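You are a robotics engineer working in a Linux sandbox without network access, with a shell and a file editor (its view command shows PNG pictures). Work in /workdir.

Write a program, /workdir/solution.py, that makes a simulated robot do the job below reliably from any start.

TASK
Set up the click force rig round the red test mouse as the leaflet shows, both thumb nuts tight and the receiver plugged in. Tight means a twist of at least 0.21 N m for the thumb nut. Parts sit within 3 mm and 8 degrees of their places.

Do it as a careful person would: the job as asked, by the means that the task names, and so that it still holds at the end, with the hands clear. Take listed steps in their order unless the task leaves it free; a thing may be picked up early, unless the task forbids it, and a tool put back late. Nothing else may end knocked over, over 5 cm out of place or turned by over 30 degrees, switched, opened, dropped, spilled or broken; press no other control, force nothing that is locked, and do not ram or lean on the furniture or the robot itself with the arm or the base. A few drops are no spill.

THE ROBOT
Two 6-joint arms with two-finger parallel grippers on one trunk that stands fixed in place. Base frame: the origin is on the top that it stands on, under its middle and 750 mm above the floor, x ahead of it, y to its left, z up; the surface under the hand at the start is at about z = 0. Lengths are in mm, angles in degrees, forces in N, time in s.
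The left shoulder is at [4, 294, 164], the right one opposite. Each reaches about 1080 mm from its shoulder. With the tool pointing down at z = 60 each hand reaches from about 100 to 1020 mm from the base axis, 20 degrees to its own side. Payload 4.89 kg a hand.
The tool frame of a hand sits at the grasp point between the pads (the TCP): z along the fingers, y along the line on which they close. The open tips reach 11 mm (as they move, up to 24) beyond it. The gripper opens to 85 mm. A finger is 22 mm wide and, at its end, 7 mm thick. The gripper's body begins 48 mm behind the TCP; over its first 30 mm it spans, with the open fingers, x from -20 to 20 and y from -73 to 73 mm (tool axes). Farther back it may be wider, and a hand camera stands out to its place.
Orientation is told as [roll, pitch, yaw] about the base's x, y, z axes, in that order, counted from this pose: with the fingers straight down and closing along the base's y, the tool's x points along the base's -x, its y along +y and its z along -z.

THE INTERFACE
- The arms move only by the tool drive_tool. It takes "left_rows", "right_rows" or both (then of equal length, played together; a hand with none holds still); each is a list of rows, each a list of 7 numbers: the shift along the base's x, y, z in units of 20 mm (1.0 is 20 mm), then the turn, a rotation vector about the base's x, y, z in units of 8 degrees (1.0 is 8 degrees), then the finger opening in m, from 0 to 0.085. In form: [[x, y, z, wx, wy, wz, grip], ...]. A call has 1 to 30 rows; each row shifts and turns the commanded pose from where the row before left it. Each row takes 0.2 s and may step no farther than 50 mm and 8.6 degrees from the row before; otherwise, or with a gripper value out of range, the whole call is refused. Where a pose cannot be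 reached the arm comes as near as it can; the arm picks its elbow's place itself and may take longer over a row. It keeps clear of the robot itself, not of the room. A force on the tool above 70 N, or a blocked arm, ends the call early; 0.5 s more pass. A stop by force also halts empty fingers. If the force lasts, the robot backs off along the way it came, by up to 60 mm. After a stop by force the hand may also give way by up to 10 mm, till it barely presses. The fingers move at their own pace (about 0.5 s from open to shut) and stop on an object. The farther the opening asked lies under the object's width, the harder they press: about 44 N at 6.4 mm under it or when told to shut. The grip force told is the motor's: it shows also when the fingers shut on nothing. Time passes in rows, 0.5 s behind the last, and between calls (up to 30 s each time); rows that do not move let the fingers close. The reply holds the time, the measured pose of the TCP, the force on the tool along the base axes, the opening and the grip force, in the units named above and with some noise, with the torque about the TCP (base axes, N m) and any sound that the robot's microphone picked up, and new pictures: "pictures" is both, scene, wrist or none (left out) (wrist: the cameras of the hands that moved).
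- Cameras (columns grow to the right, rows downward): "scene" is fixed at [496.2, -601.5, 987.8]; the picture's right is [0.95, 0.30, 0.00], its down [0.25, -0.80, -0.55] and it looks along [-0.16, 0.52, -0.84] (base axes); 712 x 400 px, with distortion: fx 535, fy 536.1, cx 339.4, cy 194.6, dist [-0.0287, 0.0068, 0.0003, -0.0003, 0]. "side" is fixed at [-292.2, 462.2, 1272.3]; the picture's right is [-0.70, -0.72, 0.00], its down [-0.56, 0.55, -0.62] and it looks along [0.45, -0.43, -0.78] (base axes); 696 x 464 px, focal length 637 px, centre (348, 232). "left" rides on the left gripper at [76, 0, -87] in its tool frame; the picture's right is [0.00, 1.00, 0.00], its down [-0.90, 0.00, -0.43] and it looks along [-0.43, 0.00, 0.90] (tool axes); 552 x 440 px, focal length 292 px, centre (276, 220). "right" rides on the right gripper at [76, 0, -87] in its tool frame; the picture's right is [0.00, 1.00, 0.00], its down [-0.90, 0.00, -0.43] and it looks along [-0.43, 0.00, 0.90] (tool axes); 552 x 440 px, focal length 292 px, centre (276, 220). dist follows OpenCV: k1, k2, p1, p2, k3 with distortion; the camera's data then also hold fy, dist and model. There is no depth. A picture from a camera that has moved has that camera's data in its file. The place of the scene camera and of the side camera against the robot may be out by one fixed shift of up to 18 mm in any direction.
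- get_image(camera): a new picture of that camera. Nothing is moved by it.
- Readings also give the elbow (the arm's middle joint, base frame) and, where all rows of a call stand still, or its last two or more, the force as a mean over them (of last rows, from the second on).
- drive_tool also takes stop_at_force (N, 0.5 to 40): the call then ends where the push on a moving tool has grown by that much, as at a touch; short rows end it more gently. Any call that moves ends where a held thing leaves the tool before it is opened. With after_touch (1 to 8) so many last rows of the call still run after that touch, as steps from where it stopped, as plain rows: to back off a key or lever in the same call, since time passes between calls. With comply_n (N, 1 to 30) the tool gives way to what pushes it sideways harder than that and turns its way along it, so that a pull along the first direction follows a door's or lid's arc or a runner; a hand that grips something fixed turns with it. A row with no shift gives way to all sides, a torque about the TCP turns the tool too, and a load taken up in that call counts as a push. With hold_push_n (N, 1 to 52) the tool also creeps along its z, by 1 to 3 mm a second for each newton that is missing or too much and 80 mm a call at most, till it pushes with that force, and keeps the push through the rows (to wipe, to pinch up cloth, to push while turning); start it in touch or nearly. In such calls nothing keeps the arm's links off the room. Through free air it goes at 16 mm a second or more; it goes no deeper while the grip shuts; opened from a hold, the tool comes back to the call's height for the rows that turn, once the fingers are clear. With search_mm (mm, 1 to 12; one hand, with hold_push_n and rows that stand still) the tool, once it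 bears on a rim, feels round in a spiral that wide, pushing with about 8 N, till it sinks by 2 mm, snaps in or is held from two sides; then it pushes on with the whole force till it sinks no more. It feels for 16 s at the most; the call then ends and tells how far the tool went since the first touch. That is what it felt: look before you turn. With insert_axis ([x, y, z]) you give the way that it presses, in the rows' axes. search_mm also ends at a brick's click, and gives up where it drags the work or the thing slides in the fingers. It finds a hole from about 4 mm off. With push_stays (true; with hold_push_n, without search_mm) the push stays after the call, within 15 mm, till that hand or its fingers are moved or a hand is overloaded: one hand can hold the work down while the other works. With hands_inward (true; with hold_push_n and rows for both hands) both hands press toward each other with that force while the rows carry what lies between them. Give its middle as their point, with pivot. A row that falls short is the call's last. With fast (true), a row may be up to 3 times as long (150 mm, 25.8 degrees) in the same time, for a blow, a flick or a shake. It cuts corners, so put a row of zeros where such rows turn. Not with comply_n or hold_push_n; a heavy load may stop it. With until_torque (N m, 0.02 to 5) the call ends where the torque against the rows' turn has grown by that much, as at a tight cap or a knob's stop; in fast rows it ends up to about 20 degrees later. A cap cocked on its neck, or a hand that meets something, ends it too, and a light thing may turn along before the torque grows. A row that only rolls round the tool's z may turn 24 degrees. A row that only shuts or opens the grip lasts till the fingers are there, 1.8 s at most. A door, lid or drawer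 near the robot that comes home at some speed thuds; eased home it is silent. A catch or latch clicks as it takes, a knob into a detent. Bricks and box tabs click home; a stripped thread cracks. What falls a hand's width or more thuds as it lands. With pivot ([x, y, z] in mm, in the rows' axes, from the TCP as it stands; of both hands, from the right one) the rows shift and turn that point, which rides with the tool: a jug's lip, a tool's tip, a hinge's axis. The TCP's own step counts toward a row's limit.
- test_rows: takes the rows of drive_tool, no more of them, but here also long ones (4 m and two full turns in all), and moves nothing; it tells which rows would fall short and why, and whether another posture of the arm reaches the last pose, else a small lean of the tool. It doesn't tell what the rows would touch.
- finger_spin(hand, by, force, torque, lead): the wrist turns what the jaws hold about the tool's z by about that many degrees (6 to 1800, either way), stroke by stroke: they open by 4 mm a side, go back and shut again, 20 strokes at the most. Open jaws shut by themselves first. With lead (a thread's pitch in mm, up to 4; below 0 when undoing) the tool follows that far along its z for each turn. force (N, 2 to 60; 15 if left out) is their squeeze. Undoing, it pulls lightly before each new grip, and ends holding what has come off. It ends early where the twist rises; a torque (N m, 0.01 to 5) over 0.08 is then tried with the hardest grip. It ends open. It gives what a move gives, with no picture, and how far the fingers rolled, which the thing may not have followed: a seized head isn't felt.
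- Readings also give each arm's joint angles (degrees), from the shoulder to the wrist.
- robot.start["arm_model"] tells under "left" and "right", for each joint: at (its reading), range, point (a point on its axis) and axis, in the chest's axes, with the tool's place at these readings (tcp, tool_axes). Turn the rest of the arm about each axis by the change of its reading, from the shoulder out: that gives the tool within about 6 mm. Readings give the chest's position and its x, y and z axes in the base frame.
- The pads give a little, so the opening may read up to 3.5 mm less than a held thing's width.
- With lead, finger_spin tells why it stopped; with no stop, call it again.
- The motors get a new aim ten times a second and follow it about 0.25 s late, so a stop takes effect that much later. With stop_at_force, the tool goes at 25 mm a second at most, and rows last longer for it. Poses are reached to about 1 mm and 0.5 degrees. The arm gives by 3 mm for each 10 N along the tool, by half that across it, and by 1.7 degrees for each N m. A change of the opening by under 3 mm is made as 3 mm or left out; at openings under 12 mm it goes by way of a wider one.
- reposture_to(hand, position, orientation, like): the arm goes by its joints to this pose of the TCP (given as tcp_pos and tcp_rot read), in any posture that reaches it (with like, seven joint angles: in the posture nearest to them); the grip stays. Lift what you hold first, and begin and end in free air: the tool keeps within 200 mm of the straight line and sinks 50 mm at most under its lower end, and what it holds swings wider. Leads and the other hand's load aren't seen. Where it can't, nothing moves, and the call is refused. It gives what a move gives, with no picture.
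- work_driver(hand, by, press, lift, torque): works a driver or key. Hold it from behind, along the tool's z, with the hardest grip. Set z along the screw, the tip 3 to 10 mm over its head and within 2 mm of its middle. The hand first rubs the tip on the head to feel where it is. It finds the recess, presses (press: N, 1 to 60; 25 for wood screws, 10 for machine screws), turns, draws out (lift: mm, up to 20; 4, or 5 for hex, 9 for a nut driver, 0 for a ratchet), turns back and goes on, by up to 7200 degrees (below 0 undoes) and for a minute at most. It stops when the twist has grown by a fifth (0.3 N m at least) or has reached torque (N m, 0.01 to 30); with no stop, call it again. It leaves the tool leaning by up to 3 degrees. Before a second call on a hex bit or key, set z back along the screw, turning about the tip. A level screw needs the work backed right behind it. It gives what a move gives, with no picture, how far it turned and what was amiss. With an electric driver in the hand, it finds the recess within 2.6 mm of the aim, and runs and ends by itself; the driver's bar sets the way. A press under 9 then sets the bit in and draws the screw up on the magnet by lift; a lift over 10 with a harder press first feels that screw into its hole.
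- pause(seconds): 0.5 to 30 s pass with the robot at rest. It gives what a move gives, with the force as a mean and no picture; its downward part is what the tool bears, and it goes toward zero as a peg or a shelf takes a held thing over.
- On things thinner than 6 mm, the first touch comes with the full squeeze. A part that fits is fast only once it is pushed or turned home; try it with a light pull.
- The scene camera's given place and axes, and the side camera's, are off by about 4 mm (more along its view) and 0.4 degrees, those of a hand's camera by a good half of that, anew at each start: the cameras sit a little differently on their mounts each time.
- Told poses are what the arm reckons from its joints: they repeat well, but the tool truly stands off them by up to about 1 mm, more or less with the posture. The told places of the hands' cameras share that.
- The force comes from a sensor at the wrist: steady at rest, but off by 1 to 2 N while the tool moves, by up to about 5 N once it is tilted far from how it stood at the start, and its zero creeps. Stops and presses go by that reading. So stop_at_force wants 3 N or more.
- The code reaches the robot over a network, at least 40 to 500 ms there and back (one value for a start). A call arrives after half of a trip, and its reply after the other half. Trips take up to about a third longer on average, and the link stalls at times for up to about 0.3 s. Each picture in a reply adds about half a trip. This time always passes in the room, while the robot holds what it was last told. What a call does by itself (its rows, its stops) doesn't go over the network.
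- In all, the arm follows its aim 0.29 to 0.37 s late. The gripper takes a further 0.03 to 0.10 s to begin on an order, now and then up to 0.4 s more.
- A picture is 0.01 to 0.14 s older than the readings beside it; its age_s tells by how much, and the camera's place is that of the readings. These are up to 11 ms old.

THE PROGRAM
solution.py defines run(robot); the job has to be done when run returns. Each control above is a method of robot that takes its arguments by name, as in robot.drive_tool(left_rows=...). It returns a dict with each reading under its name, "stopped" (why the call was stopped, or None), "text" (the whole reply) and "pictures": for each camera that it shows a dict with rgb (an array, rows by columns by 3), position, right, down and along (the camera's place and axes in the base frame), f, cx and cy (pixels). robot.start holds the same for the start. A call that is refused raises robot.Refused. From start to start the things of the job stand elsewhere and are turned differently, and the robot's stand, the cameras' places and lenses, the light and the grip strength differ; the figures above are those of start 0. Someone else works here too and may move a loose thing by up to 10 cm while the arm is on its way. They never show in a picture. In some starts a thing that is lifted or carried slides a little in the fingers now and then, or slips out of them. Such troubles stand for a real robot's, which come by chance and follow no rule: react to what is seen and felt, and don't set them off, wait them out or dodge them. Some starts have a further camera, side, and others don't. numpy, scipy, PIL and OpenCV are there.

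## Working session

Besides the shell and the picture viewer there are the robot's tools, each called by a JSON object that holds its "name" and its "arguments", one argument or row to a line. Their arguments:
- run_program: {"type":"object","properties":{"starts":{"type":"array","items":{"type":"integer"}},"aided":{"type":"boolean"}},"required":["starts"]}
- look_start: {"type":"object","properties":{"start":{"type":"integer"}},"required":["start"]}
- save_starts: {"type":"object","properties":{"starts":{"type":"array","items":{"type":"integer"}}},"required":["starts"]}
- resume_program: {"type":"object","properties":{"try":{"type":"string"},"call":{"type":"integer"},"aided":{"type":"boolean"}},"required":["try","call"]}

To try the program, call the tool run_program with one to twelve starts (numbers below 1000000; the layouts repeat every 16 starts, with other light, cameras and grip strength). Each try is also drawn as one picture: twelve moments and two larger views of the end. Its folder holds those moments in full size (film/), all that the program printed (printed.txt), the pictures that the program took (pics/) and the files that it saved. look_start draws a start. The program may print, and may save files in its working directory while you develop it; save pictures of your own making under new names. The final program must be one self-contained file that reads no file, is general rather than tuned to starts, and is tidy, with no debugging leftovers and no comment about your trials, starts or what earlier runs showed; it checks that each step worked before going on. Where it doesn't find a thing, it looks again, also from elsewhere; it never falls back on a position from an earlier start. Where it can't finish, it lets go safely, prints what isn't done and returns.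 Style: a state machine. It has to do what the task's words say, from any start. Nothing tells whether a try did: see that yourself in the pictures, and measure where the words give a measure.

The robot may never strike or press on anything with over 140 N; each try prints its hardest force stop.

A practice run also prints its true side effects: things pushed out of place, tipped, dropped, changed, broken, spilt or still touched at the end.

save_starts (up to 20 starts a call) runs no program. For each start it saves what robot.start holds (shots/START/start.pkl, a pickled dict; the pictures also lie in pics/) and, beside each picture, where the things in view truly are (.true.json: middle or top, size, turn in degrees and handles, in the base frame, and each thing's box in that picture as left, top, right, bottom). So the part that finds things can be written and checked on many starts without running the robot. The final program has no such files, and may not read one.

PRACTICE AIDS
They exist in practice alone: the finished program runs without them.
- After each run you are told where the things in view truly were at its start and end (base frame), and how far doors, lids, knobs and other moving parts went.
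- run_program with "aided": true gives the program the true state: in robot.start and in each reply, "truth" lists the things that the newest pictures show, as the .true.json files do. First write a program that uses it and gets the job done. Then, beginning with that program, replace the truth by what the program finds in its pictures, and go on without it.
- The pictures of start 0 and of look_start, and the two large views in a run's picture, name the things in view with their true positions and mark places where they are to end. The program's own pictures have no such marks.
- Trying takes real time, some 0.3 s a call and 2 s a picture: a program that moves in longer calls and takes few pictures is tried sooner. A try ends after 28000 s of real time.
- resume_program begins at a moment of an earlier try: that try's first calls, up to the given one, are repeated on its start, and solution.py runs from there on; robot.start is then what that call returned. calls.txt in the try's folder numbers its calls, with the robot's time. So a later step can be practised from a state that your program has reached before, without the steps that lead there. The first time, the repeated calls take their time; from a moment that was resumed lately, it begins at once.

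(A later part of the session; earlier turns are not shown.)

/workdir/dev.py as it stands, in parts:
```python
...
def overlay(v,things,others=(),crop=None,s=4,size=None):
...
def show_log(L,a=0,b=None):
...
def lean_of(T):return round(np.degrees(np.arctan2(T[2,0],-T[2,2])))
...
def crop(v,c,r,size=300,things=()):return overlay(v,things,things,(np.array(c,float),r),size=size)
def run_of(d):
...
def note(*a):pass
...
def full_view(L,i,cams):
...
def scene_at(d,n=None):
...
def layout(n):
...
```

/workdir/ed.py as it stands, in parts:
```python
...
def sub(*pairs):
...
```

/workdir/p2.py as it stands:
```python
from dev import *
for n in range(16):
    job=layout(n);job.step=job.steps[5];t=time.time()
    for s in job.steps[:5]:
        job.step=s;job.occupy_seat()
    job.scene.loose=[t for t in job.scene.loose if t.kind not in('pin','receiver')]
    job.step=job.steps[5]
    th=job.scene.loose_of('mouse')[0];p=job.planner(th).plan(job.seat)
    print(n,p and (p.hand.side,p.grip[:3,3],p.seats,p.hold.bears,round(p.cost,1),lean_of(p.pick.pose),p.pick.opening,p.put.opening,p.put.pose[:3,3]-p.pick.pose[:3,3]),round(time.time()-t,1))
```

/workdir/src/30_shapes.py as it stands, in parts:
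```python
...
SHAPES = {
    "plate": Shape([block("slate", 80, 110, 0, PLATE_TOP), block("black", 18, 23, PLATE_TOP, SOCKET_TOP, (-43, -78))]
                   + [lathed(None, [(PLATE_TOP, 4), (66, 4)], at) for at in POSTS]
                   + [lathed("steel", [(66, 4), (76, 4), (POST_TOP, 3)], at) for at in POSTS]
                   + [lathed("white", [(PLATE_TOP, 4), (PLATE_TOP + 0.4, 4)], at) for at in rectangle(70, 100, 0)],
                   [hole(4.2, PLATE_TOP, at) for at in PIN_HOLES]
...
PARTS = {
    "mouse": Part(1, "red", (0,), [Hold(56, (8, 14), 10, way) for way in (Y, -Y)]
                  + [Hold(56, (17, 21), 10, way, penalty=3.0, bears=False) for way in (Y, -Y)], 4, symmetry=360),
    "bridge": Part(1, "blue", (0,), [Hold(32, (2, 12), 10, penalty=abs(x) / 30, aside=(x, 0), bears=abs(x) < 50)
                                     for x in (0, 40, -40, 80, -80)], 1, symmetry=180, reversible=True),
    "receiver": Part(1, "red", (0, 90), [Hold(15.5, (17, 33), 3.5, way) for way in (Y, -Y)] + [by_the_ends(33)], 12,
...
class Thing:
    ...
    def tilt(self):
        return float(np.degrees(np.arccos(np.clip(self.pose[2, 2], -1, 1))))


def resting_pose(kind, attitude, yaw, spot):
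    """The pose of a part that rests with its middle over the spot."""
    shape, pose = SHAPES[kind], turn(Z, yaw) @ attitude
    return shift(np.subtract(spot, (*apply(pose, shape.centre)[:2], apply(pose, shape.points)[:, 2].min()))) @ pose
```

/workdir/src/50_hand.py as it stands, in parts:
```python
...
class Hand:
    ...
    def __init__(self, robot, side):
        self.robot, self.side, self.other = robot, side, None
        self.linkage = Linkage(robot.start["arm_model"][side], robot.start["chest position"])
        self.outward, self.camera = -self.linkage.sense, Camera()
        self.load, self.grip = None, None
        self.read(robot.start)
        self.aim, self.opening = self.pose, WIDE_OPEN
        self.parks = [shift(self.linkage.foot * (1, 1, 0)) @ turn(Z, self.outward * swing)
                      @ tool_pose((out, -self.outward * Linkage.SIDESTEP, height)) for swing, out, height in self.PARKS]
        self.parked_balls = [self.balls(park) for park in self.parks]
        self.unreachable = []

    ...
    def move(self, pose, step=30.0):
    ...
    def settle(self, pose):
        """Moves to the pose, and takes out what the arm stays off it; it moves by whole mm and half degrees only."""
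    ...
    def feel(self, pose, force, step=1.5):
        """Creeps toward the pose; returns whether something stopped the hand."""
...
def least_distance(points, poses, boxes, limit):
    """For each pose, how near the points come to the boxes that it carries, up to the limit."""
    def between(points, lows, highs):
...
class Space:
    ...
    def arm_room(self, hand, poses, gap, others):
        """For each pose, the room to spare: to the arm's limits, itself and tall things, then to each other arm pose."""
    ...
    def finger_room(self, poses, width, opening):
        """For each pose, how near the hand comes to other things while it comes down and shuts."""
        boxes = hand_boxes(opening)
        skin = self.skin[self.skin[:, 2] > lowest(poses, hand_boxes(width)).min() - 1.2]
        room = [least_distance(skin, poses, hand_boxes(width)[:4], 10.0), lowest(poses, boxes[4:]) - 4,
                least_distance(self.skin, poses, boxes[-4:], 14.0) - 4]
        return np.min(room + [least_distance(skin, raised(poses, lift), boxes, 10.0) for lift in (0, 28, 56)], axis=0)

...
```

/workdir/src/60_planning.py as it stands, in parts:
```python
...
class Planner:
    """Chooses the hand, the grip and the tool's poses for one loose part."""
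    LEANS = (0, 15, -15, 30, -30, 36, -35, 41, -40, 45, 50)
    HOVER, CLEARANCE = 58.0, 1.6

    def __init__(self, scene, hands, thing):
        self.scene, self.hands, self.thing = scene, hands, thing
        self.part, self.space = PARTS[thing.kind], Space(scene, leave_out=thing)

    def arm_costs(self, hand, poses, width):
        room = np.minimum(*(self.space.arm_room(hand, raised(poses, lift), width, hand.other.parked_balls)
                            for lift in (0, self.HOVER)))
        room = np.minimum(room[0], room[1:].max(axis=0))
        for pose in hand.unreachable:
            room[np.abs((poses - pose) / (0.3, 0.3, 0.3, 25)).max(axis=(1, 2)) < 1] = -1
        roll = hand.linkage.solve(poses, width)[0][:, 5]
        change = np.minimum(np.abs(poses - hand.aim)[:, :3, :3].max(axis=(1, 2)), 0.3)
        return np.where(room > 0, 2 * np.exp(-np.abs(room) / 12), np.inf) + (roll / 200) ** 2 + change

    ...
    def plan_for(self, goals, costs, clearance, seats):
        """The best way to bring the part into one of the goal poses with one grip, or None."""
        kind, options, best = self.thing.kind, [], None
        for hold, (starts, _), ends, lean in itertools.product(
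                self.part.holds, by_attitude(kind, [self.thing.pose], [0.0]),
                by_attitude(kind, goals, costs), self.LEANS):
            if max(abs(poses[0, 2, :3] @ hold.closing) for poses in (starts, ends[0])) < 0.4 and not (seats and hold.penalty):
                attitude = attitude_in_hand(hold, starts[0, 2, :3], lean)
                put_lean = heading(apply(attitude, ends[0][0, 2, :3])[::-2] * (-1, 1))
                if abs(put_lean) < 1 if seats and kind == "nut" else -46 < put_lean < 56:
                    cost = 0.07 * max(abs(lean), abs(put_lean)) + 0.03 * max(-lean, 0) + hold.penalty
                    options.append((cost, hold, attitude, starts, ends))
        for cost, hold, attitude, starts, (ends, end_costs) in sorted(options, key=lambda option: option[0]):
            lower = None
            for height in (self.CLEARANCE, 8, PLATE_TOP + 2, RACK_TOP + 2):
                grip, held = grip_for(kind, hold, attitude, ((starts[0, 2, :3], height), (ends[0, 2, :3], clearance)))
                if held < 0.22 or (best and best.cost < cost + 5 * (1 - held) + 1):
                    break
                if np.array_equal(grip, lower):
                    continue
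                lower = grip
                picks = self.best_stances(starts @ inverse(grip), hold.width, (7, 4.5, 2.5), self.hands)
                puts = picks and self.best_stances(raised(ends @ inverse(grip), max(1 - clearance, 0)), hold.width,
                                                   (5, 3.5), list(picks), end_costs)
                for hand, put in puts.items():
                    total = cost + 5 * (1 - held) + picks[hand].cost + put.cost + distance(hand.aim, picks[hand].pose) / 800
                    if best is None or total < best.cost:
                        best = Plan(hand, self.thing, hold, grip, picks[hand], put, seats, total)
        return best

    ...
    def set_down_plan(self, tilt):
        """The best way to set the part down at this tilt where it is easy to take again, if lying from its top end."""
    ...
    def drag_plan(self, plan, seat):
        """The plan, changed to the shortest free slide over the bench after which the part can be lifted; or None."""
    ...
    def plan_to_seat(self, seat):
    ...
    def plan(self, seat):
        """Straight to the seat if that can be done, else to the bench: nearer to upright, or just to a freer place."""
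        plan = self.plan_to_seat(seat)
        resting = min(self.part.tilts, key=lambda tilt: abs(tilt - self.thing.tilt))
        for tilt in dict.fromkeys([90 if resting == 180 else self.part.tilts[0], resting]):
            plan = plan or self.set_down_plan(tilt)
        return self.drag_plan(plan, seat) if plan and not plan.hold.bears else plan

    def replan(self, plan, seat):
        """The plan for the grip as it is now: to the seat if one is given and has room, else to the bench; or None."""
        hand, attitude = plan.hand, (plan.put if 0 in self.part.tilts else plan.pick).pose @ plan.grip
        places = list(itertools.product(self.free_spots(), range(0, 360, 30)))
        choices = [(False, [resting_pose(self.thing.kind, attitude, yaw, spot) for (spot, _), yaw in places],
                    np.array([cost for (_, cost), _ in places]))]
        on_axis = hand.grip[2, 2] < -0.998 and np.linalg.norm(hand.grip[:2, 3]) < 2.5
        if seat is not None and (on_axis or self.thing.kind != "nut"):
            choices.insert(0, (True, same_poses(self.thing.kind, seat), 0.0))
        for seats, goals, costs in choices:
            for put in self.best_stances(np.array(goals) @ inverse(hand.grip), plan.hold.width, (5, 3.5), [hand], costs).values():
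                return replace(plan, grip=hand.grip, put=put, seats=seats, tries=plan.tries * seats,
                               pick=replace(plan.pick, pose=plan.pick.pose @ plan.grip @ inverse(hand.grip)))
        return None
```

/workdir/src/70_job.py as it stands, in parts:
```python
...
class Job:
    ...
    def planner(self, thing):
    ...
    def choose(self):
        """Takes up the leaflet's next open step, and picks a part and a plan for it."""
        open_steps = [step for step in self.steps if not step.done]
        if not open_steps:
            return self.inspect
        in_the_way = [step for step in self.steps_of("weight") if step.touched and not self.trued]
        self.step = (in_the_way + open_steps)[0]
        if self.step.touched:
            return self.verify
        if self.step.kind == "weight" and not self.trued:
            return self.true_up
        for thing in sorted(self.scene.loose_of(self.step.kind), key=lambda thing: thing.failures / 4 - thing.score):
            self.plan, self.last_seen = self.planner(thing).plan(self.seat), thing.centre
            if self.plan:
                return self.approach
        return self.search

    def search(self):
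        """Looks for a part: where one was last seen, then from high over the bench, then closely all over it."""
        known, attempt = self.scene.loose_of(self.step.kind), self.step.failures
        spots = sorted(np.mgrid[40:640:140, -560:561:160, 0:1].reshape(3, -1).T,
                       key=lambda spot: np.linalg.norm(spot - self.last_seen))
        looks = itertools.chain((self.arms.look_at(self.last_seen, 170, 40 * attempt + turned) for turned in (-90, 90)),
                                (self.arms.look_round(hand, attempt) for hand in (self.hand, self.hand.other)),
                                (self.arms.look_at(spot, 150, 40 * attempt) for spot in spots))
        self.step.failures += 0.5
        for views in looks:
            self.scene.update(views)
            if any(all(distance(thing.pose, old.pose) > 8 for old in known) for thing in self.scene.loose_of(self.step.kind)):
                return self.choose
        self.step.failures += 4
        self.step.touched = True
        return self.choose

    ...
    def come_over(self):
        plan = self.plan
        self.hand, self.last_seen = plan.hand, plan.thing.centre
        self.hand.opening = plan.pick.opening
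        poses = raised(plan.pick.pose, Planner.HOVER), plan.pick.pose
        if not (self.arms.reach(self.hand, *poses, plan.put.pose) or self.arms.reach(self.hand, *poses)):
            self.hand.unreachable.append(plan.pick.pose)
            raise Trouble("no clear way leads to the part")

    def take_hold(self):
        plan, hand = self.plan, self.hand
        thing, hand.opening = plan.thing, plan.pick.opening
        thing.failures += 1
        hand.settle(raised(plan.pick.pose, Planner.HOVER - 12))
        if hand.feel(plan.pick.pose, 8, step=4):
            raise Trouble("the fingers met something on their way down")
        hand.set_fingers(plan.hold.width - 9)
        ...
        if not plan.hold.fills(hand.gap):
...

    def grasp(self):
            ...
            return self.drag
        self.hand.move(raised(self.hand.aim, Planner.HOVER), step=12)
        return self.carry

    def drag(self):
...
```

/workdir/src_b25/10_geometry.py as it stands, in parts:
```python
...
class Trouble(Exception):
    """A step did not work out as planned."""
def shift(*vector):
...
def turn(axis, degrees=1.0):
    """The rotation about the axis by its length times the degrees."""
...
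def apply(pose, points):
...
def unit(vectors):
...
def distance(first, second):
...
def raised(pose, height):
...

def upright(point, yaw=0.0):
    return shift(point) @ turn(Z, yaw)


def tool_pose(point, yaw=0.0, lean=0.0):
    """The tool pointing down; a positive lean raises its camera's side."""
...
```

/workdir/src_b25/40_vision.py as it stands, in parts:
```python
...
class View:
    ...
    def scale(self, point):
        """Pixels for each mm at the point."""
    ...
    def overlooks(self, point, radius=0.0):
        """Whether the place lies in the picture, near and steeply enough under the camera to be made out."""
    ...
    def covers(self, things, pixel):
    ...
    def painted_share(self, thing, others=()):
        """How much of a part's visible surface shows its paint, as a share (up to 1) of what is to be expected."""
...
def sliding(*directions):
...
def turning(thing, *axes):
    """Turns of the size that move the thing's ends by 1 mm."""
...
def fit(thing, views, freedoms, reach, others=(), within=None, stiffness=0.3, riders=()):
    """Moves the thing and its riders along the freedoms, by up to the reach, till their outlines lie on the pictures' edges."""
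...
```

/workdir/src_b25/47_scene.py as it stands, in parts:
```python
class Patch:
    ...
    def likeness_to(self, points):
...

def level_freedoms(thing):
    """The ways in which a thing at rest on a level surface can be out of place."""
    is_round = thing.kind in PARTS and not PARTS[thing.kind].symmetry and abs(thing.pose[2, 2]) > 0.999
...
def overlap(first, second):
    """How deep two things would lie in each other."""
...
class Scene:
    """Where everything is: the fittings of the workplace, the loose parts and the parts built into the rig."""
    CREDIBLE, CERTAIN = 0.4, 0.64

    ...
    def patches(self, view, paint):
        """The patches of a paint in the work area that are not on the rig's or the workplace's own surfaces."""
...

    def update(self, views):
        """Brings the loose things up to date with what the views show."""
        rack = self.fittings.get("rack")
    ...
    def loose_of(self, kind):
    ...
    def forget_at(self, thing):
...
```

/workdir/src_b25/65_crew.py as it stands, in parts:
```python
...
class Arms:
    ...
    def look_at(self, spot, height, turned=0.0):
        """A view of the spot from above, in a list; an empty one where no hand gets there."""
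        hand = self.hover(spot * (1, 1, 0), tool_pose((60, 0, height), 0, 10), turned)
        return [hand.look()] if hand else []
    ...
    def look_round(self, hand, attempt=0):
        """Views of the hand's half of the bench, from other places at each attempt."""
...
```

```bash
cd /workdir && export OMP_NUM_THREADS=1 && sed -n 325,340p runs/019_start24/notes.txt | cut -c1-150; python - <<'E'
from dev import *
ims=[]
for d,idx,c,kind in (('018_start14',(946,1003),(305,162,10),'plunger'),('018_start1',(1245,1280),(352,-143,25),'weight'),('019_start24',(760,784),(385,-95,75),'plunger'),('019_start23',(612,617),(190,10,9),'weight'),('017_start1',(265,270),None,'bridge')):
    L,C=run_of(d)
    for i in idx:
        while L[i][0]!='get_image':i-=1
        T=[t for t in L[i][2]['truth'] if kind in t['name']];print(d,i,[(t['centre'],t['yaw'],t['tilt']) for t in T])
        v=full_view(L,i,C);ims.append(crop(v,c or T[0]['centre'],60 if c else 120,300))
cv2.imwrite('o.png',np.vstack([np.hstack(ims[0::2]),np.hstack(ims[1::2])]))
E
```

```text
466 choose
466 search
600 TROUBLE the right arm stopped on its way: stopped in row 3 (right hand): the held thing left the tool; the commanded pose is now the measured one
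600 recover
602 choose
602 search
745 choose
745 verify
751  rig [ 0.02 -0.05 -0.17] 0.08 0.66 993
751  on plunger [-1.51  1.38 -0.86] 12.82 0.37
756  rig [-0.11  0.04 -0.52] 0.09 0.57 942
756  on plunger [-1.29  1.04 28.39] 13.73 0.37
761  rig [-0.01 -0.03  0.19] -0.01 0.68 891
761  on plunger [ 1.49  0.93 -1.19] 11.81 0.49
761 adjust
767  shut 0.0 6 [-0.15 -0.25  0.26] [-0.4   0.85  0.38] 25.3
018_start14 946 [([335.0, -144.0, 74.0], -155.0, 4), ([337.0, -114.0, 74.0], 71.0, 4)]
018_start14 1003 [([335.0, -144.0, 74.0], -155.0, 4), ([337.0, -114.0, 74.0], 71.0, 4)]
018_start1 1245 [([386.0, -65.0, 88.0], 143.0, 2), ([379.0, -126.0, 76.0], 5.0, 90)]
018_start1 1280 [([386.0, -65.0, 88.0], 143.0, 2), ([379.0, -126.0, 76.0], 5.0, 90)]
019_start24 759 [([385.0, 135.0, 74.0], 144.0, 1), ([452.0, 124.0, 8.0], 2.0, 81)]
019_start24 783 [([385.0, 135.0, 74.0], 144.0, 1), ([452.0, 124.0, 8.0], 2.0, 81)]
019_start23 612 [([385.0, -65.0, 93.0], 6.0, 2), ([197.0, 37.0, 9.0], -47.0, 0)]
019_start23 617 [([385.0, -65.0, 93.0], 6.0, 2), ([208.0, 74.0, 9.0], -49.0, 0)]
017_start1 265 [([167.0, -426.0, 6.0], -84.0, 0)]
017_start1 267 [([167.0, -426.0, 6.0], -84.0, 0)]
```

View /workdir/o.png

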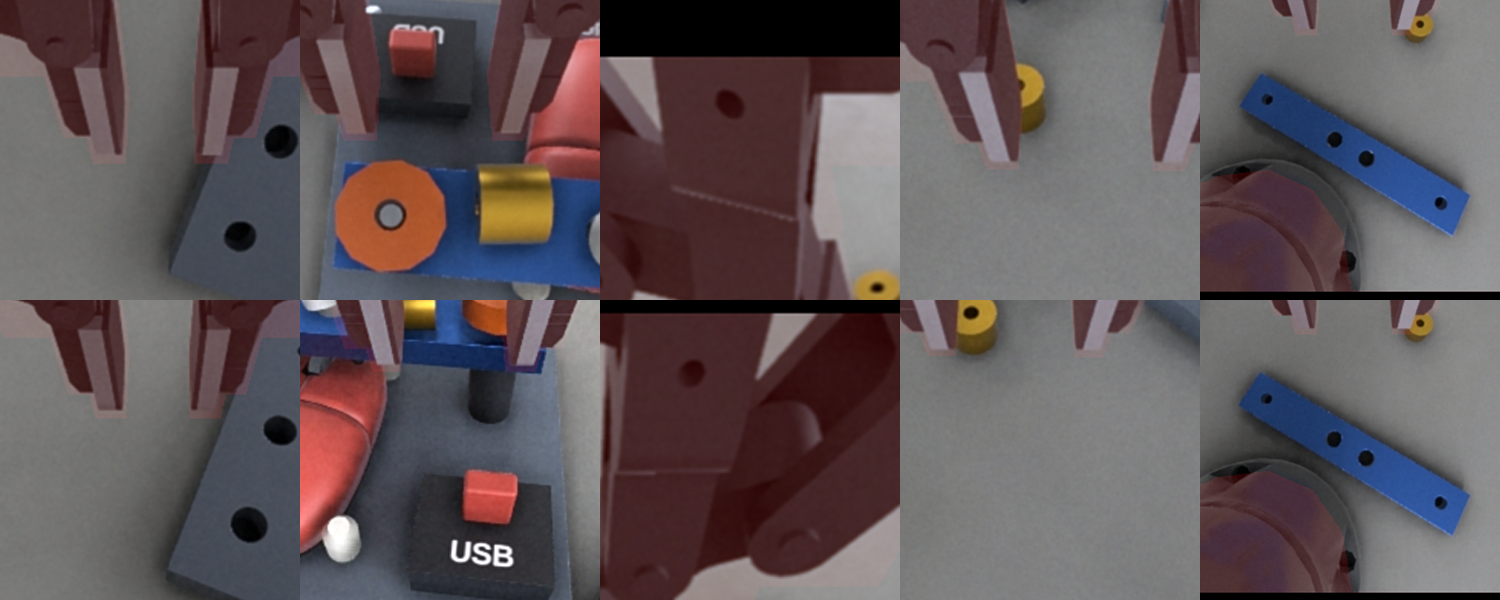

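```bash
cd /workdir && export OMP_NUM_THREADS=1 && sed -n 300,326p runs/019_start24/notes.txt | cut -c1-170; python - <<'E'
from dev import *
L,C=run_of('019_start24');last=None
for i in range(425,760):
    T=[(t['centre'],t['yaw'],t['tilt']) for t in L[i][2].get('truth',[]) if 'plunger' in t['name']]
    if T!=last and (i<480 or 595<i<606):print(i,T[-1:],L[i][2].get('right_tcp_pos'),L[i][2].get('right_finger_gap'))
    last=T
ims=[]
for i in range(602,745):
    if L[i][0]=='get_image':
        v=full_view(L,i,C)
        if v.overlooks((452,124,8)) and len(ims)<10:ims.append(crop(v,(452,124,8),70,300));print(i,end=' ')
while len(ims)<10:ims.append(ims[0]*0)
cv2.imwrite('o.png',np.vstack([np.hstack(ims[:5]),np.hstack(ims[5:])]))
print([(t.kind,t.centre,t.score) for t in scene_at('019_start24',745).loose])
E
```

```text
426 plunger 1 approach
426  plan right [159.65 120.77   7.86] [176.76  90.67  27.51] [35.27  0.   64.09] True 5.55 20.0
428  seen [-0.09  0.    0.  ] 0.83 80.7
428 grasp
432  shut 5.9 6 [0.38 0.55 0.79] [-0.15  0.    0.77] 30.2
433  grip [-0.71 -0.32  0.26] 0.79 113
434 carry
435 align
439  held still [0.7  0.58 0.53 0.49] [ 0. -0.  0.] 0.0
439  rig [ 0.42  0.11 -0.22] -0.19 0.71 513
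439  on bush [-0.71 -0.74  0.32] 0.72 0.94
439  guide [-0.68 -0.86  0.32] [-0.74 -0.62  0.32] 0.94 127
439 enter
444  in False [ 0.29  0.21 -5.39] [ 0.3 -1.   1. ]
444 lower
446  down False [ 0.34 -0.02  0.09] [-2.5 -2.6  2.2]
446 release
448 true_up
450  rig [ 0.36 -0.09 -0.27] -0.17 0.59 429
453  pinch 5.9 [-0.55 -0.05 73.14] [ 0.68  0.2  -0.3 ]
457  rig [ 0.16  0.   -0.19] -0.16 0.7 532
460  pinch 5.9 [ 0.15 -0.08 73.28] [ 0.76  0.11 -0.02]
462 verify
466  rig [ 0.14  0.04 -0.1 ] -0.17 0.71 1101
466  on plunger [1.17 0.11 0.66] 0.88 0.75
466 choose
466 search
425 [([452.0, 124.0, 8.0], 2.0, 81)] [156.0, 125.9, 87.7] 16.1
434 [([452.0, 124.0, 8.0], 2.0, 81)] [177.0, 91.1, 86.5] 5.9
435 [([452.0, 124.0, 8.0], 2.0, 81)] [374.9, 124.6, 166.5] 5.9
436 [([452.0, 124.0, 8.0], 2.0, 81)] [394.1, 105.2, 166.1] 5.9
438 [([452.0, 124.0, 8.0], 2.0, 81)] [355.2, 144.1, 166.4] 5.9
440 [([452.0, 124.0, 8.0], 2.0, 81)] [374.9, 123.0, 162.0] 5.9
441 [([452.0, 124.0, 8.0], 2.0, 81)] [374.7, 122.9, 152.4] 5.9
442 [([452.0, 124.0, 8.0], 2.0, 81)] [375.0, 123.2, 149.8] 5.9
443 [([452.0, 124.0, 8.0], 2.0, 81)] [374.8, 123.1, 150.8] 5.9
444 [([452.0, 124.0, 8.0], 2.0, 81)] [374.8, 123.3, 141.3] 5.9
445 [([452.0, 124.0, 8.0], 2.0, 81)] [376.3, 125.8, 116.1] 5.9
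446 [([452.0, 124.0, 8.0], 2.0, 81)] [376.4, 125.6, 113.2] 5.9
447 [([452.0, 124.0, 8.0], 2.0, 81)] [376.5, 126.2, 113.4] 16.1
460 [([452.0, 124.0, 8.0], 2.0, 81)] [383.6, 138.2, 111.8] 5.9
461 [([452.0, 124.0, 8.0], 2.0, 81)] [383.8, 138.3, 111.8] 22.0
604 606 615 620 622 624 626 630 647 649 [('weight', array([347.34, -69.16,   9.  ]), np.float64(0.8380513861270311)), ('weight', array([268.69,  69.51,   9.  ]), np.float64(0.7735120050272435)), ('plunger', array([451.71, 123.86,   7.86]), np.float64(0.5255220201363047))]
```

View /workdir/o.png

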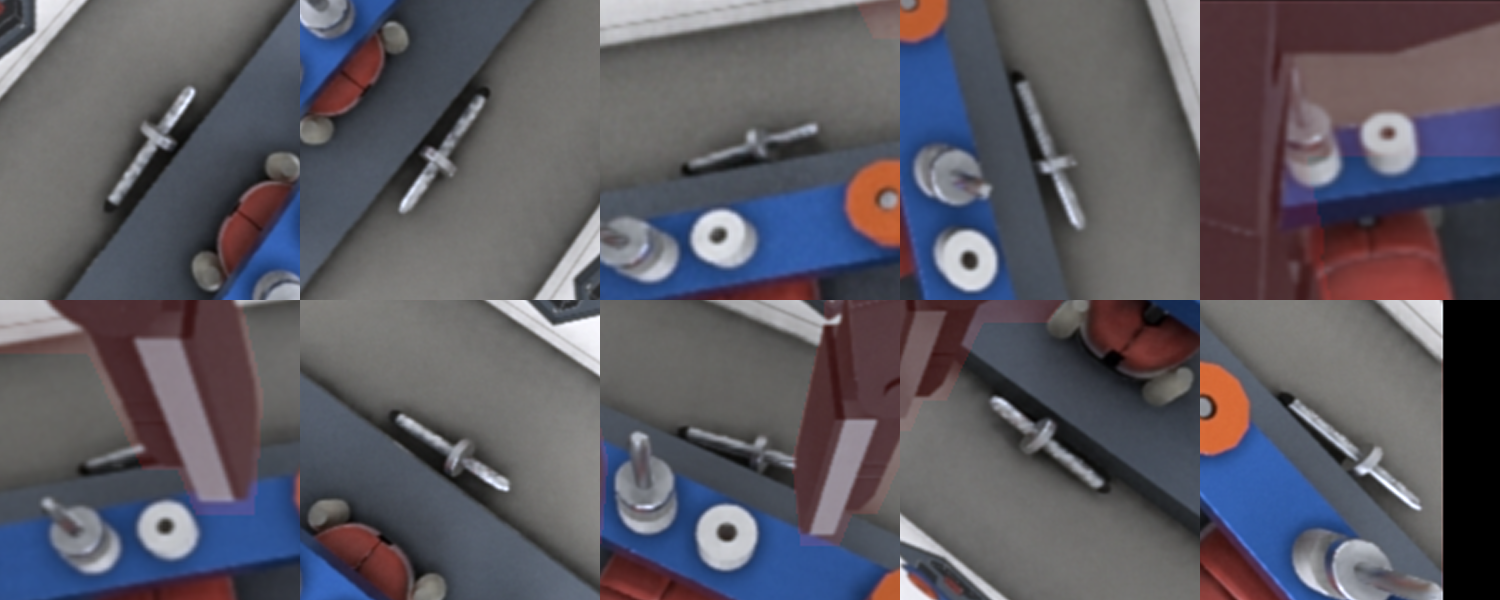

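```bash
cd /workdir && export OMP_NUM_THREADS=1 && python - <<'E'
from ed import *
sub('''def level_freedoms(thing):
''','''def crossing(first, second):
    """Where the lines of sight to two patches come nearest to each other, and by how much they miss there."""
    rays = [unit(patch.spot - patch.view.eye) for patch in (first, second)]
    reaches = np.linalg.lstsq(np.c_[rays[0], -rays[1]], second.view.eye - first.view.eye, rcond=None)[0]
    ends = [patch.view.eye + reach * ray for patch, reach, ray in zip((first, second), reaches, rays)]
    return np.mean(ends, axis=0), np.linalg.norm(ends[0] - ends[1]) if rays[0] @ rays[1] < 0.98 else np.inf


def poses_like(kind, patches, centre):
    """A few poses near the centre, at any attitude, in which a part would look like the patches."""
    shape, random = SHAPES[kind], np.random.default_rng(0)

    def likeness(pose):
        return np.mean([patch.likeness_to(apply(pose, shape.points - shape.centre)) for patch in patches])

    starts = [shift(centre) @ turn(vector) for vector in Rotation.random(300, random_state=0).as_rotvec(degrees=True)]
    for pose in sorted(starts, key=likeness, reverse=True)[:14 if PARTS[kind].symmetry else 6]:
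        best = likeness(pose)
        if best > 0.35:
            for spread in np.geomspace(12, 2, 120):
                trial = pose @ shift(random.normal(0, shape.radius * spread / 200, 3)) @ turn(random.normal(0, spread, 3))
                best, pose = max((best, pose), (likeness(trial), trial), key=lambda option: option[0])
            yield pose @ shift(-shape.centre)


def level_freedoms(thing):
''',
'''    def update(self, views):
''','''    def discover_propped(self, kind, views):
        """Adds a part of this kind that rests on or against other things, if the last view and an earlier one show it."""
        shape, paint, options = SHAPES[kind], PARTS[kind].paint, []
        others = [thing for thing in self.things if thing not in self.loose or (thing.kind != kind and thing.score > self.CERTAIN)]
        odd = [[patch for patch in self.patches(view, paint) if not view.covers(set(others) & set(self.loose), patch.middle)]
               for view in views]
        pairs = {}
        for pair in itertools.product(odd[-1], sum(odd[:-1], [])):
            centre, miss = crossing(*pair)
            sizes = [cv2.minEnclosingCircle(patch.hull)[1] / patch.view.scale(centre) / shape.radius for patch in pair]
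            if miss < 2 + shape.radius / 4 and 0 < centre[2] < 110 and 0.5 < min(sizes) <= max(sizes) < 1.25:
                pairs[pair] = miss / shape.radius + np.abs(np.subtract(sizes, 0.95)).sum()
        tried = []
        for pair in sorted(pairs, key=pairs.get):
            centre, both = crossing(*pair)[0], [patch.view for patch in pair]
            if len(tried) < 3 and all(np.linalg.norm(centre - other) > shape.radius for other in tried):
                tried.append(centre)
                options += [self.fit_freely(Thing(kind, pose), both, others) for pose in poses_like(kind, pair, centre)]
        options = [self.fit_freely(thing, [view for view in views if view.overlooks(thing.centre)], others)
                   for thing in sorted(options, key=lambda thing: -thing.score)[:3] if thing.score > self.CREDIBLE]
        best = max(options, key=lambda thing: thing.score, default=None)
        note(None, ' propped', len(pairs), *([best.centre, best.tilt, best.score] if best else []))  # DEV
        if best and best.score > self.LIKELY:
            self.forget_at(best)
            self.loose.append(best)

    @staticmethod
    def fit_freely(thing, views, others):
        """The thing fitted to the views in all six freedoms; it scores only if it then bears on something."""
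        for freedoms, reach in ((sliding(X, Y, Z), 3), (turning(thing, X, Y, Z), 4), *[(sliding(X, Y, Z) + turning(thing, X, Y, Z), 0)] * 2):
            found = fit(thing, views, freedoms, reach, others)
            thing = Thing(thing.kind, found.pose)
        skin = apply(thing.pose, thing.shape.skin)
        near = cKDTree(np.vstack([apply(other.pose, other.shape.skin) for other in others])).query(skin, distance_upper_bound=6)[0]
        if skin[:, 2].min() > -3 and min(skin[:, 2].min(), near.min()) < 6 and all(overlap(thing, other) < 3 for other in others):
            thing.score = found.score * min(1.0, found.edges / 60) * np.mean([view.painted_share(thing, others) for view in views])
        return thing

    def update(self, views):
''',
'CREDIBLE, CERTAIN = 0.4, 0.64','CREDIBLE, LIKELY, CERTAIN = 0.4, 0.5, 0.64')
E
cat > q1.py <<'E'
from dev import *
import dev
def nt(j,*a):print(*a)
dev.note=nt
ims=[]
for d,n,kind in (('025_start19',199,'mouse'),('018_start1',None,'weight'),('019_start24',466,'plunger'),('018_start14',None,'plunger')):
    L,C=run_of(d);S=pickle.load(open(f'runs/{d}/snap.pkl','rb'))
    if n is None:n=min(k for k in S if k>{'018_start1':1245,'018_start14':946}[d])
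    sc=scene_at(d,n);views=[];print(d,n,[(t['centre'],t['yaw'],t['tilt']) for t in L[n][2]['truth'] if kind in t['name']])
    for i in range(n+1,n+30):
        if L[i][0]=='get_image' and len(views)<6:
            views.append(full_view(L,i,C));t=time.time();sc.loose=[x for x in sc.loose if x.kind!=kind];sc.discover_propped(kind,views[-4:]);print('  ',i,round(time.time()-t,1))
            for th in sc.loose_of(kind):ims.append(overlay(views[-1],[th],sc.things,(th.centre,th.shape.radius*1.5+10),size=250))
while len(ims)%6:ims.append(ims[0]*0)
cv2.imwrite('o.png',np.vstack([np.hstack(ims[i:i+6]) for i in range(0,len(ims),6)]))
E
python q1.py
```

```text
025_start19 199 [([358.0, -74.0, 40.0], -70.0, 30)]
 propped 0
   201 0.1
 propped 0
   203 0.1
 propped 0
   206 0.1
 propped 0
   208 0.1
 propped 1 [357.   -70.41  37.42] 145.38941143526074 1.0
   210 1.8
 propped 1 [358.01 -78.35  37.85] 87.57089658196588 1.0
   212 1.6
018_start1 1249 [([386.0, -65.0, 88.0], 143.0, 2), ([379.0, -126.0, 76.0], 5.0, 90)]
 propped 0
   1252 0.1
 propped 0
   1254 0.1
 propped 0
   1257 0.1
 propped 0
   1259 0.1
 propped 0
   1261 0.1
 propped 0
   1263 0.1
019_start24 466 [([385.0, 135.0, 74.0], 144.0, 1), ([452.0, 124.0, 8.0], 2.0, 81)]
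 propped 0
   468 0.1
 propped 0
   470 0.2
 propped 0
   473 0.2
 propped 0
   475 0.2
 propped 0
   477 0.2
 propped 1 [297.8   75.86   9.04] 82.61223151319992 1.0
   479 0.9
018_start14 949 [([335.0, -144.0, 74.0], -155.0, 4), ([337.0, -114.0, 74.0], 71.0, 4)]
 propped 0
   951 0.1
 propped 0
   953 0.1
 propped 0
   955 0.1
 propped 0
   957 0.2
 propped 3
   959 0.7
 propped 2
   961 0.2
```

View /workdir/o.png

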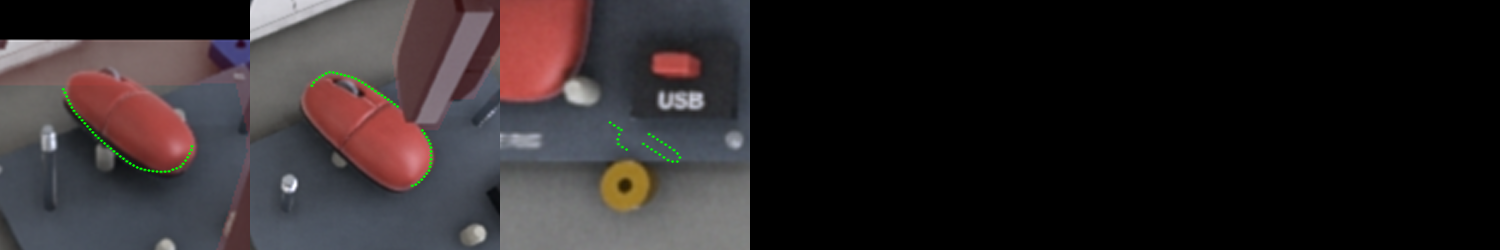

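```bash
cd /workdir && export OMP_NUM_THREADS=1 && python - <<'E'
from ed import *
sub('''            thing = Thing(thing.kind, found.pose)
        skin =''','''            thing = Thing(thing.kind, found.pose, 0.0)
        skin =''')
E
cat > q1.py <<'E'
from dev import *
import dev
def nt(j,*a):print(*a)
dev.note=nt
ims=[]
for d,n,kind,a in (('025_start19',199,'mouse',185),('018_start1',None,'weight',1225),('019_start24',602,'plunger',602)):
    L,C=run_of(d);S=pickle.load(open(f'runs/{d}/snap.pkl','rb'))
    if n is None:n=min(k for k in S if k>{'018_start1':1245,'018_start14':946}[d])
    sc=scene_at(d,n);views=[];print(d,n,[(t['centre'],t['yaw'],t['tilt']) for t in L[n][2]['truth'] if kind in t['name']])
    for i in range(a,a+40):
        if L[i][0]=='get_image' and len(views)<9:
            views.append(full_view(L,i,C));t=time.time();sc.loose=[x for x in sc.loose if x.kind!=kind];print(i,end='');sc.discover_propped(kind,views[-4:])
            for th in sc.loose_of(kind):ims.append(overlay(views[-1],[th],sc.things,(th.centre,th.shape.radius*1.5+10),size=200))
while len(ims)%7:ims.append(ims[0]*0)
cv2.imwrite('o.png',np.vstack([np.hstack(ims[i:i+7]) for i in range(0,len(ims),7)]))
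E
python q1.py
```

```text
025_start19 199 [([358.0, -74.0, 40.0], -70.0, 30)]
185 propped 0
187 propped 0
189 propped 1 [357.89 -74.26  40.73] 30.914170563093375 0.6968095535962613
192 propped 3 [357.87 -74.26  40.58] 30.789451647507345 0.6988322244289242
194 propped 3 [357.77 -74.31  40.43] 30.56483084780048 0.6603809137127888
197 propped 3 [357.78 -74.52  40.7 ] 29.61013942169379 0.6528963106195079
199 propped 3 [357.73 -74.62  40.78] 28.868466998006728 0.6155657700748799
201 propped 3 [357.6  -74.43  41.13] 28.97763984982528 0.5873256958565123
203 propped 2 [357.67 -74.24  41.52] 29.055925755619203 0.6283171490201975
018_start1 1249 [([386.0, -65.0, 88.0], 143.0, 2), ([379.0, -126.0, 76.0], 5.0, 90)]
1227 propped 0
1231 propped 0
1234 propped 0
1236 propped 0
1238 propped 0
1241 propped 0
1243 propped 1 [ 379.18 -125.66   75.99] 90.75098815040009 0.8010312235056885
1245 propped 1 [ 379.54 -125.69   75.61] 90.06747413992228 0.7176664604839096
1249 propped 1 [ 379.55 -125.48   75.63] 90.74986424251644 0.6942500129166234
019_start24 602 [([385.0, 135.0, 74.0], 144.0, 1), ([452.0, 124.0, 8.0], 2.0, 81)]
602 propped 0
604 propped 0
606 propped 0
609 propped 0
611 propped 1
613 propped 0
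615 propped 3
618 propped 0
620 propped 13 [452.13 116.91   9.3 ] 80.36538140740039 0.45473854706632155
```

View /workdir/o.png

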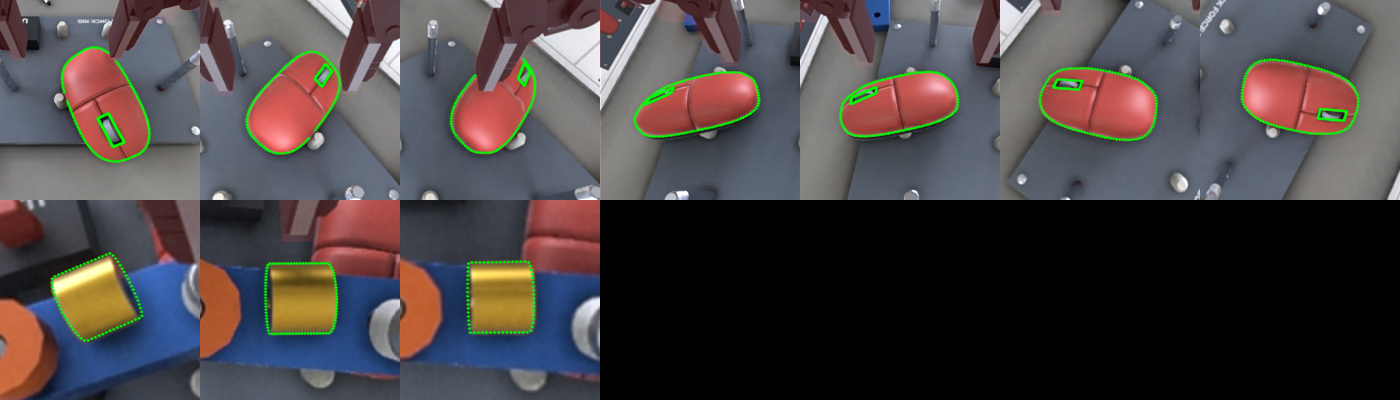

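```bash
cd /workdir && export OMP_NUM_THREADS=1 && python - <<'E'
from ed import *
sub('''        for freedoms, reach in ((sliding(X, Y, Z), 3), (turning(thing, X, Y, Z), 4), *[(sliding(X, Y, Z) + turning(thing, X, Y, Z), 0)] * 2):
''','''        slides, turns = sliding(*thing.pose[:3, :3].T), turning(thing, X, Y, Z)
        for freedoms, reach in ((slides[2:], thing.shape.height / 8), (slides, 3), (turns, 4), (slides + turns, 0), (slides + turns, 0)):
''',
'''def upright(point, yaw=0.0):
''','''def backed_off(tools, far):
    """Poses of the tool, moved as nearly straight up as they can without the fingers moving sideways."""
    closing, moved = tools[..., :3, 1], tools.copy()
    moved[..., :3, 3] += far * unit(Z - closing * closing[..., 2:])
    return moved


def upright(point, yaw=0.0):
''',
'least_distance(skin, raised(poses, lift), boxes, 10.0)','least_distance(skin, backed_off(poses, lift), boxes, 10.0)',
'self.space.arm_room(hand, raised(poses, lift), width','self.space.arm_room(hand, backed_off(poses, lift), width',
'poses = raised(plan.pick.pose, Planner.HOVER), plan.pick.pose','poses = backed_off(plan.pick.pose, Planner.HOVER), plan.pick.pose',
'''        thing.failures += 1
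        hand.settle(raised(plan.pick.pose, Planner.HOVER - 12))
''','''        if thing.failures:
            hand.unreachable.append(plan.pick.pose)
        thing.failures += 1
        hand.settle(backed_off(plan.pick.pose, Planner.HOVER - 12))
''',
'''        self.hand.move(raised(self.hand.aim, Planner.HOVER), step=12)
        return self.carry
''','''        if self.hand.feel(backed_off(self.hand.aim, Planner.HOVER), 25, 6):
            raise Trouble("the part does not come up")
        return self.carry
''',
'''        return float(np.degrees(np.arccos(np.clip(self.pose[2, 2], -1, 1))))
''','''        return float(np.degrees(np.arccos(np.clip(self.pose[2, 2], -1, 1))))

    @property
    def resting_tilt(self):
        """The nearest tilt at which it would rest on a level surface."""
        return min(PARTS[self.kind].tilts, key=lambda tilt: abs(tilt - self.tilt))
''',
'''            if max(abs(poses[0, 2, :3] @ hold.closing) for poses in (starts, ends[0])) < 0.4 and not (seats and hold.penalty):
''','''            cants = [abs(poses[0, 2, :3] @ hold.closing) for poses in (starts, ends[0])]
            if cants[0] < 0.68 and cants[1] < 0.4 and not (seats and hold.penalty):
''',
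'0.03 * max(-lean, 0) + hold.penalty','0.03 * max(-lean, 0) + 3 * cants[0] + hold.penalty',
'''        plan = self.plan_to_seat(seat)
        resting = min(self.part.tilts, key=lambda tilt: abs(tilt - self.thing.tilt))
        for tilt in dict.fromkeys([90 if resting == 180 else self.part.tilts[0], resting]):
            plan = plan or self.set_down_plan(tilt)
        return self.drag_plan(plan, seat) if plan and not plan.hold.bears else plan
''','''        straight, detour, resting = self.plan_to_seat(seat), None, self.thing.resting_tilt
        propped = abs(self.thing.tilt - resting) > 0.05
        if straight and straight.pick.cost < self.CRAMPED and not propped:
            return straight
        for tilt in dict.fromkeys([90 if resting == 180 else self.part.tilts[0], resting]):
            detour = detour or self.set_down_plan(tilt)
        if detour and not detour.hold.bears:
            detour = self.drag_plan(detour, seat)
        return detour if detour and (propped or not straight or detour.pick.cost < self.CRAMPED) else straight
''',
'''    HOVER, CLEARANCE = 58.0, 1.6
''','''    HOVER, CLEARANCE = 58.0, 1.6
    CRAMPED = 4.0  # the cost of a stance that has hardly room for the fingers
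''',
'(plan.put if 0 in self.part.tilts else plan.pick).pose','(plan.pick if plan.seats and 0 not in self.part.tilts else plan.put).pose',
'tool_pose((60, 0, height), 0, 10), turned)','tool_pose((55, 40, height), 0, 10), turned)')
between('''        known, attempt = self.scene.loose_of(self.step.kind), self.step.failures
''','''        self.step.failures += 4
''','''        kind, attempt, seen = self.step.kind, self.step.failures, []
        known = self.scene.loose_of(kind)

        def fresh():
            return [thing for thing in self.scene.loose_of(kind) if all(distance(thing.pose, old.pose) > 8 for old in known)]

        def looks():
            yield sum((self.arms.look_at(self.last_seen, 160, 40 * attempt + turned) for turned in (-90, 90)), [])
            for hand in (self.hand, self.hand.other):
                yield self.arms.look_round(hand, attempt)
            for spot in sorted(np.mgrid[40:640:140, -560:561:160, 0:1].reshape(3, -1).T,
                               key=lambda spot: np.linalg.norm(spot - self.last_seen)):
                yield self.arms.look_at(spot, 150, 40 * attempt)

        self.step.failures += 0.5
        for views in filter(None, looks()):
            seen += views
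            self.scene.update(views)
            if not any(thing.score > Scene.CERTAIN for thing in fresh()):
                self.scene.discover_propped(kind, seen[:2] + seen[2:][-3:])
            if fresh():
                return self.choose
''')
sub('''                return self.approach
        return self.search
''','''                return self.approach
        if any(hand.unreachable for hand in self.arms.hands):
            for hand in self.arms.hands:
                hand.unreachable = []
            return self.choose
        return self.search
''')
E
sed -i 's/unreachable/shunned/g' src/*.py; sed -i 's/        self.shunned = \[\]$/        self.shunned = []  # poses that gave trouble/' src/50_hand.py
python q1.py | grep -v "propped 0" | tail -8; python p2.py | cut -c1-150 | sed -n '2p;4p'
python - <<'E'
from dev import *
L,C=run_of('025_start19');job=layout(3);job.scene=sc=scene_at('025_start19',199);job.arms.scene=sc;job.step=job.steps[5]
sc.discover_propped('mouse',[full_view(L,i,C) for i in (187,189,192)]);th=sc.loose_of('mouse')[0];t=time.time();p=job.planner(th).plan(job.seat)
print(th.pose[2,:3],p and (p.hand.side,p.grip[:3,3],p.seats,p.hold.bears,p.cost,p.pick.cost),time.time()-t)
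L,C=run_of('018_start1');job.scene=sc=scene_at('018_start1',1249);job.arms.scene=sc;job.step=job.steps[16];sc.loose=[]
sc.discover_propped('weight',[full_view(L,i,C) for i in (1238,1241,1243,1245)]);th=sc.loose_of('weight')[0];t=time.time();p=job.planner(th).plan(job.seat)
print(th.pose[2,:3],p and (p.hand.side,p.grip[:3,3],p.seats,p.hold.width,p.cost,p.pick.cost,lean_of(p.pick.pose)),time.time()-t)
job.scene=sc=scene_at('019_start24',745);job.arms.scene=sc;job.step=job.steps[14];th=sc.loose_of('plunger')[0];t=time.time();p=job.planner(th).plan(job.seat)
print(th.pose[2,:3],p and (p.hand.side,p.grip[:3,3],p.seats,p.hold.width,p.cost,p.pick.cost,lean_of(p.pick.pose)),time.time()-t)
L,C=run_of('019_start24');show_log(L,596,602)
E
for d in runs/01[7-9]_* runs/025_*; do grep -B1 "left the tool" $d/notes.txt | tr '\n' ' ' | sed -E 's/TROUBLE the (left|right) arm stopped on its way: stopped in//g; s/\((left|right) hand\): the held thing left the tool; the commanded pose is now the measured one//g' | cut -c1-200; done | tr '\n' ' '
```

```text
018_start1 1249 [([386.0, -65.0, 88.0], 143.0, 2), ([379.0, -126.0, 76.0], 5.0, 90)]
1243 propped 1 [ 379.21 -125.64   75.96] 90.55768888286346 0.8036466304410205
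1245 propped 1 [ 379.58 -125.68   75.68] 89.9247097845163 0.728410930135863
1249 propped 1 [ 379.56 -125.48   75.66] 89.25965816273107 0.696630335836223
019_start24 602 [([385.0, 135.0, 74.0], 144.0, 1), ([452.0, 124.0, 8.0], 2.0, 81)]
611 propped 1
615 propped 3
620 propped 13 [452.11 116.94   9.31] 80.17850437923006 0.45082453707427944
1 ('left', array([-6.  ,  0.  , 32.03]), True, True, np.float64(9.7), 30, np.float64(70.0), np.float64(66.0), array([ -41.43, -153.79,   14.  ])) 0.9
3 ('left', array([-0. ,  0. , 35.5]), False, False, np.float64(6.0), 0, np.float64(70.0), np.float64(66.0), array([40.,  0.,  0.])) 5.3
247  grip [-0.87 -0.    0.54] 0.7 234 248  row 5  -- 257  grip [-0.69 -0.    0.08] 0.7 233 258  row 5   174 carry 175  row 17  -- 264  grip [ 0.74 -0.    0.42] 0.8 268 265  row 5  -- 556  grip [-0.11  0.    0.52] 0.85 73 557  row 5   77 enter 78  row 2   98 carry 99  row 4   402  grip [-0.53 -0.01  0.46] 0.63 110 403  row 5   52 align 55  row 2  -- 330  grip [-0.39 -0.    0.88] 0.82 87 331  row 5   775 carry 776  row 5   466 search 600  row 3   170 carry 171  row 7  -- 181 carry 182  row 26   208 carry 209  row 6  -- 1067  pinch right 20.4 [-0.44  0.36 -0.56] 1069  row 1   383 carry 384  row 7  -- 546 carry 547  row 7  -- 777  grip [-0.23  0.    0.37] 0.86 69 778  row 5   Traceback (most recent call last):
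  File "<stdin>", line 3, in <module>
IndexError: list index out of range
```

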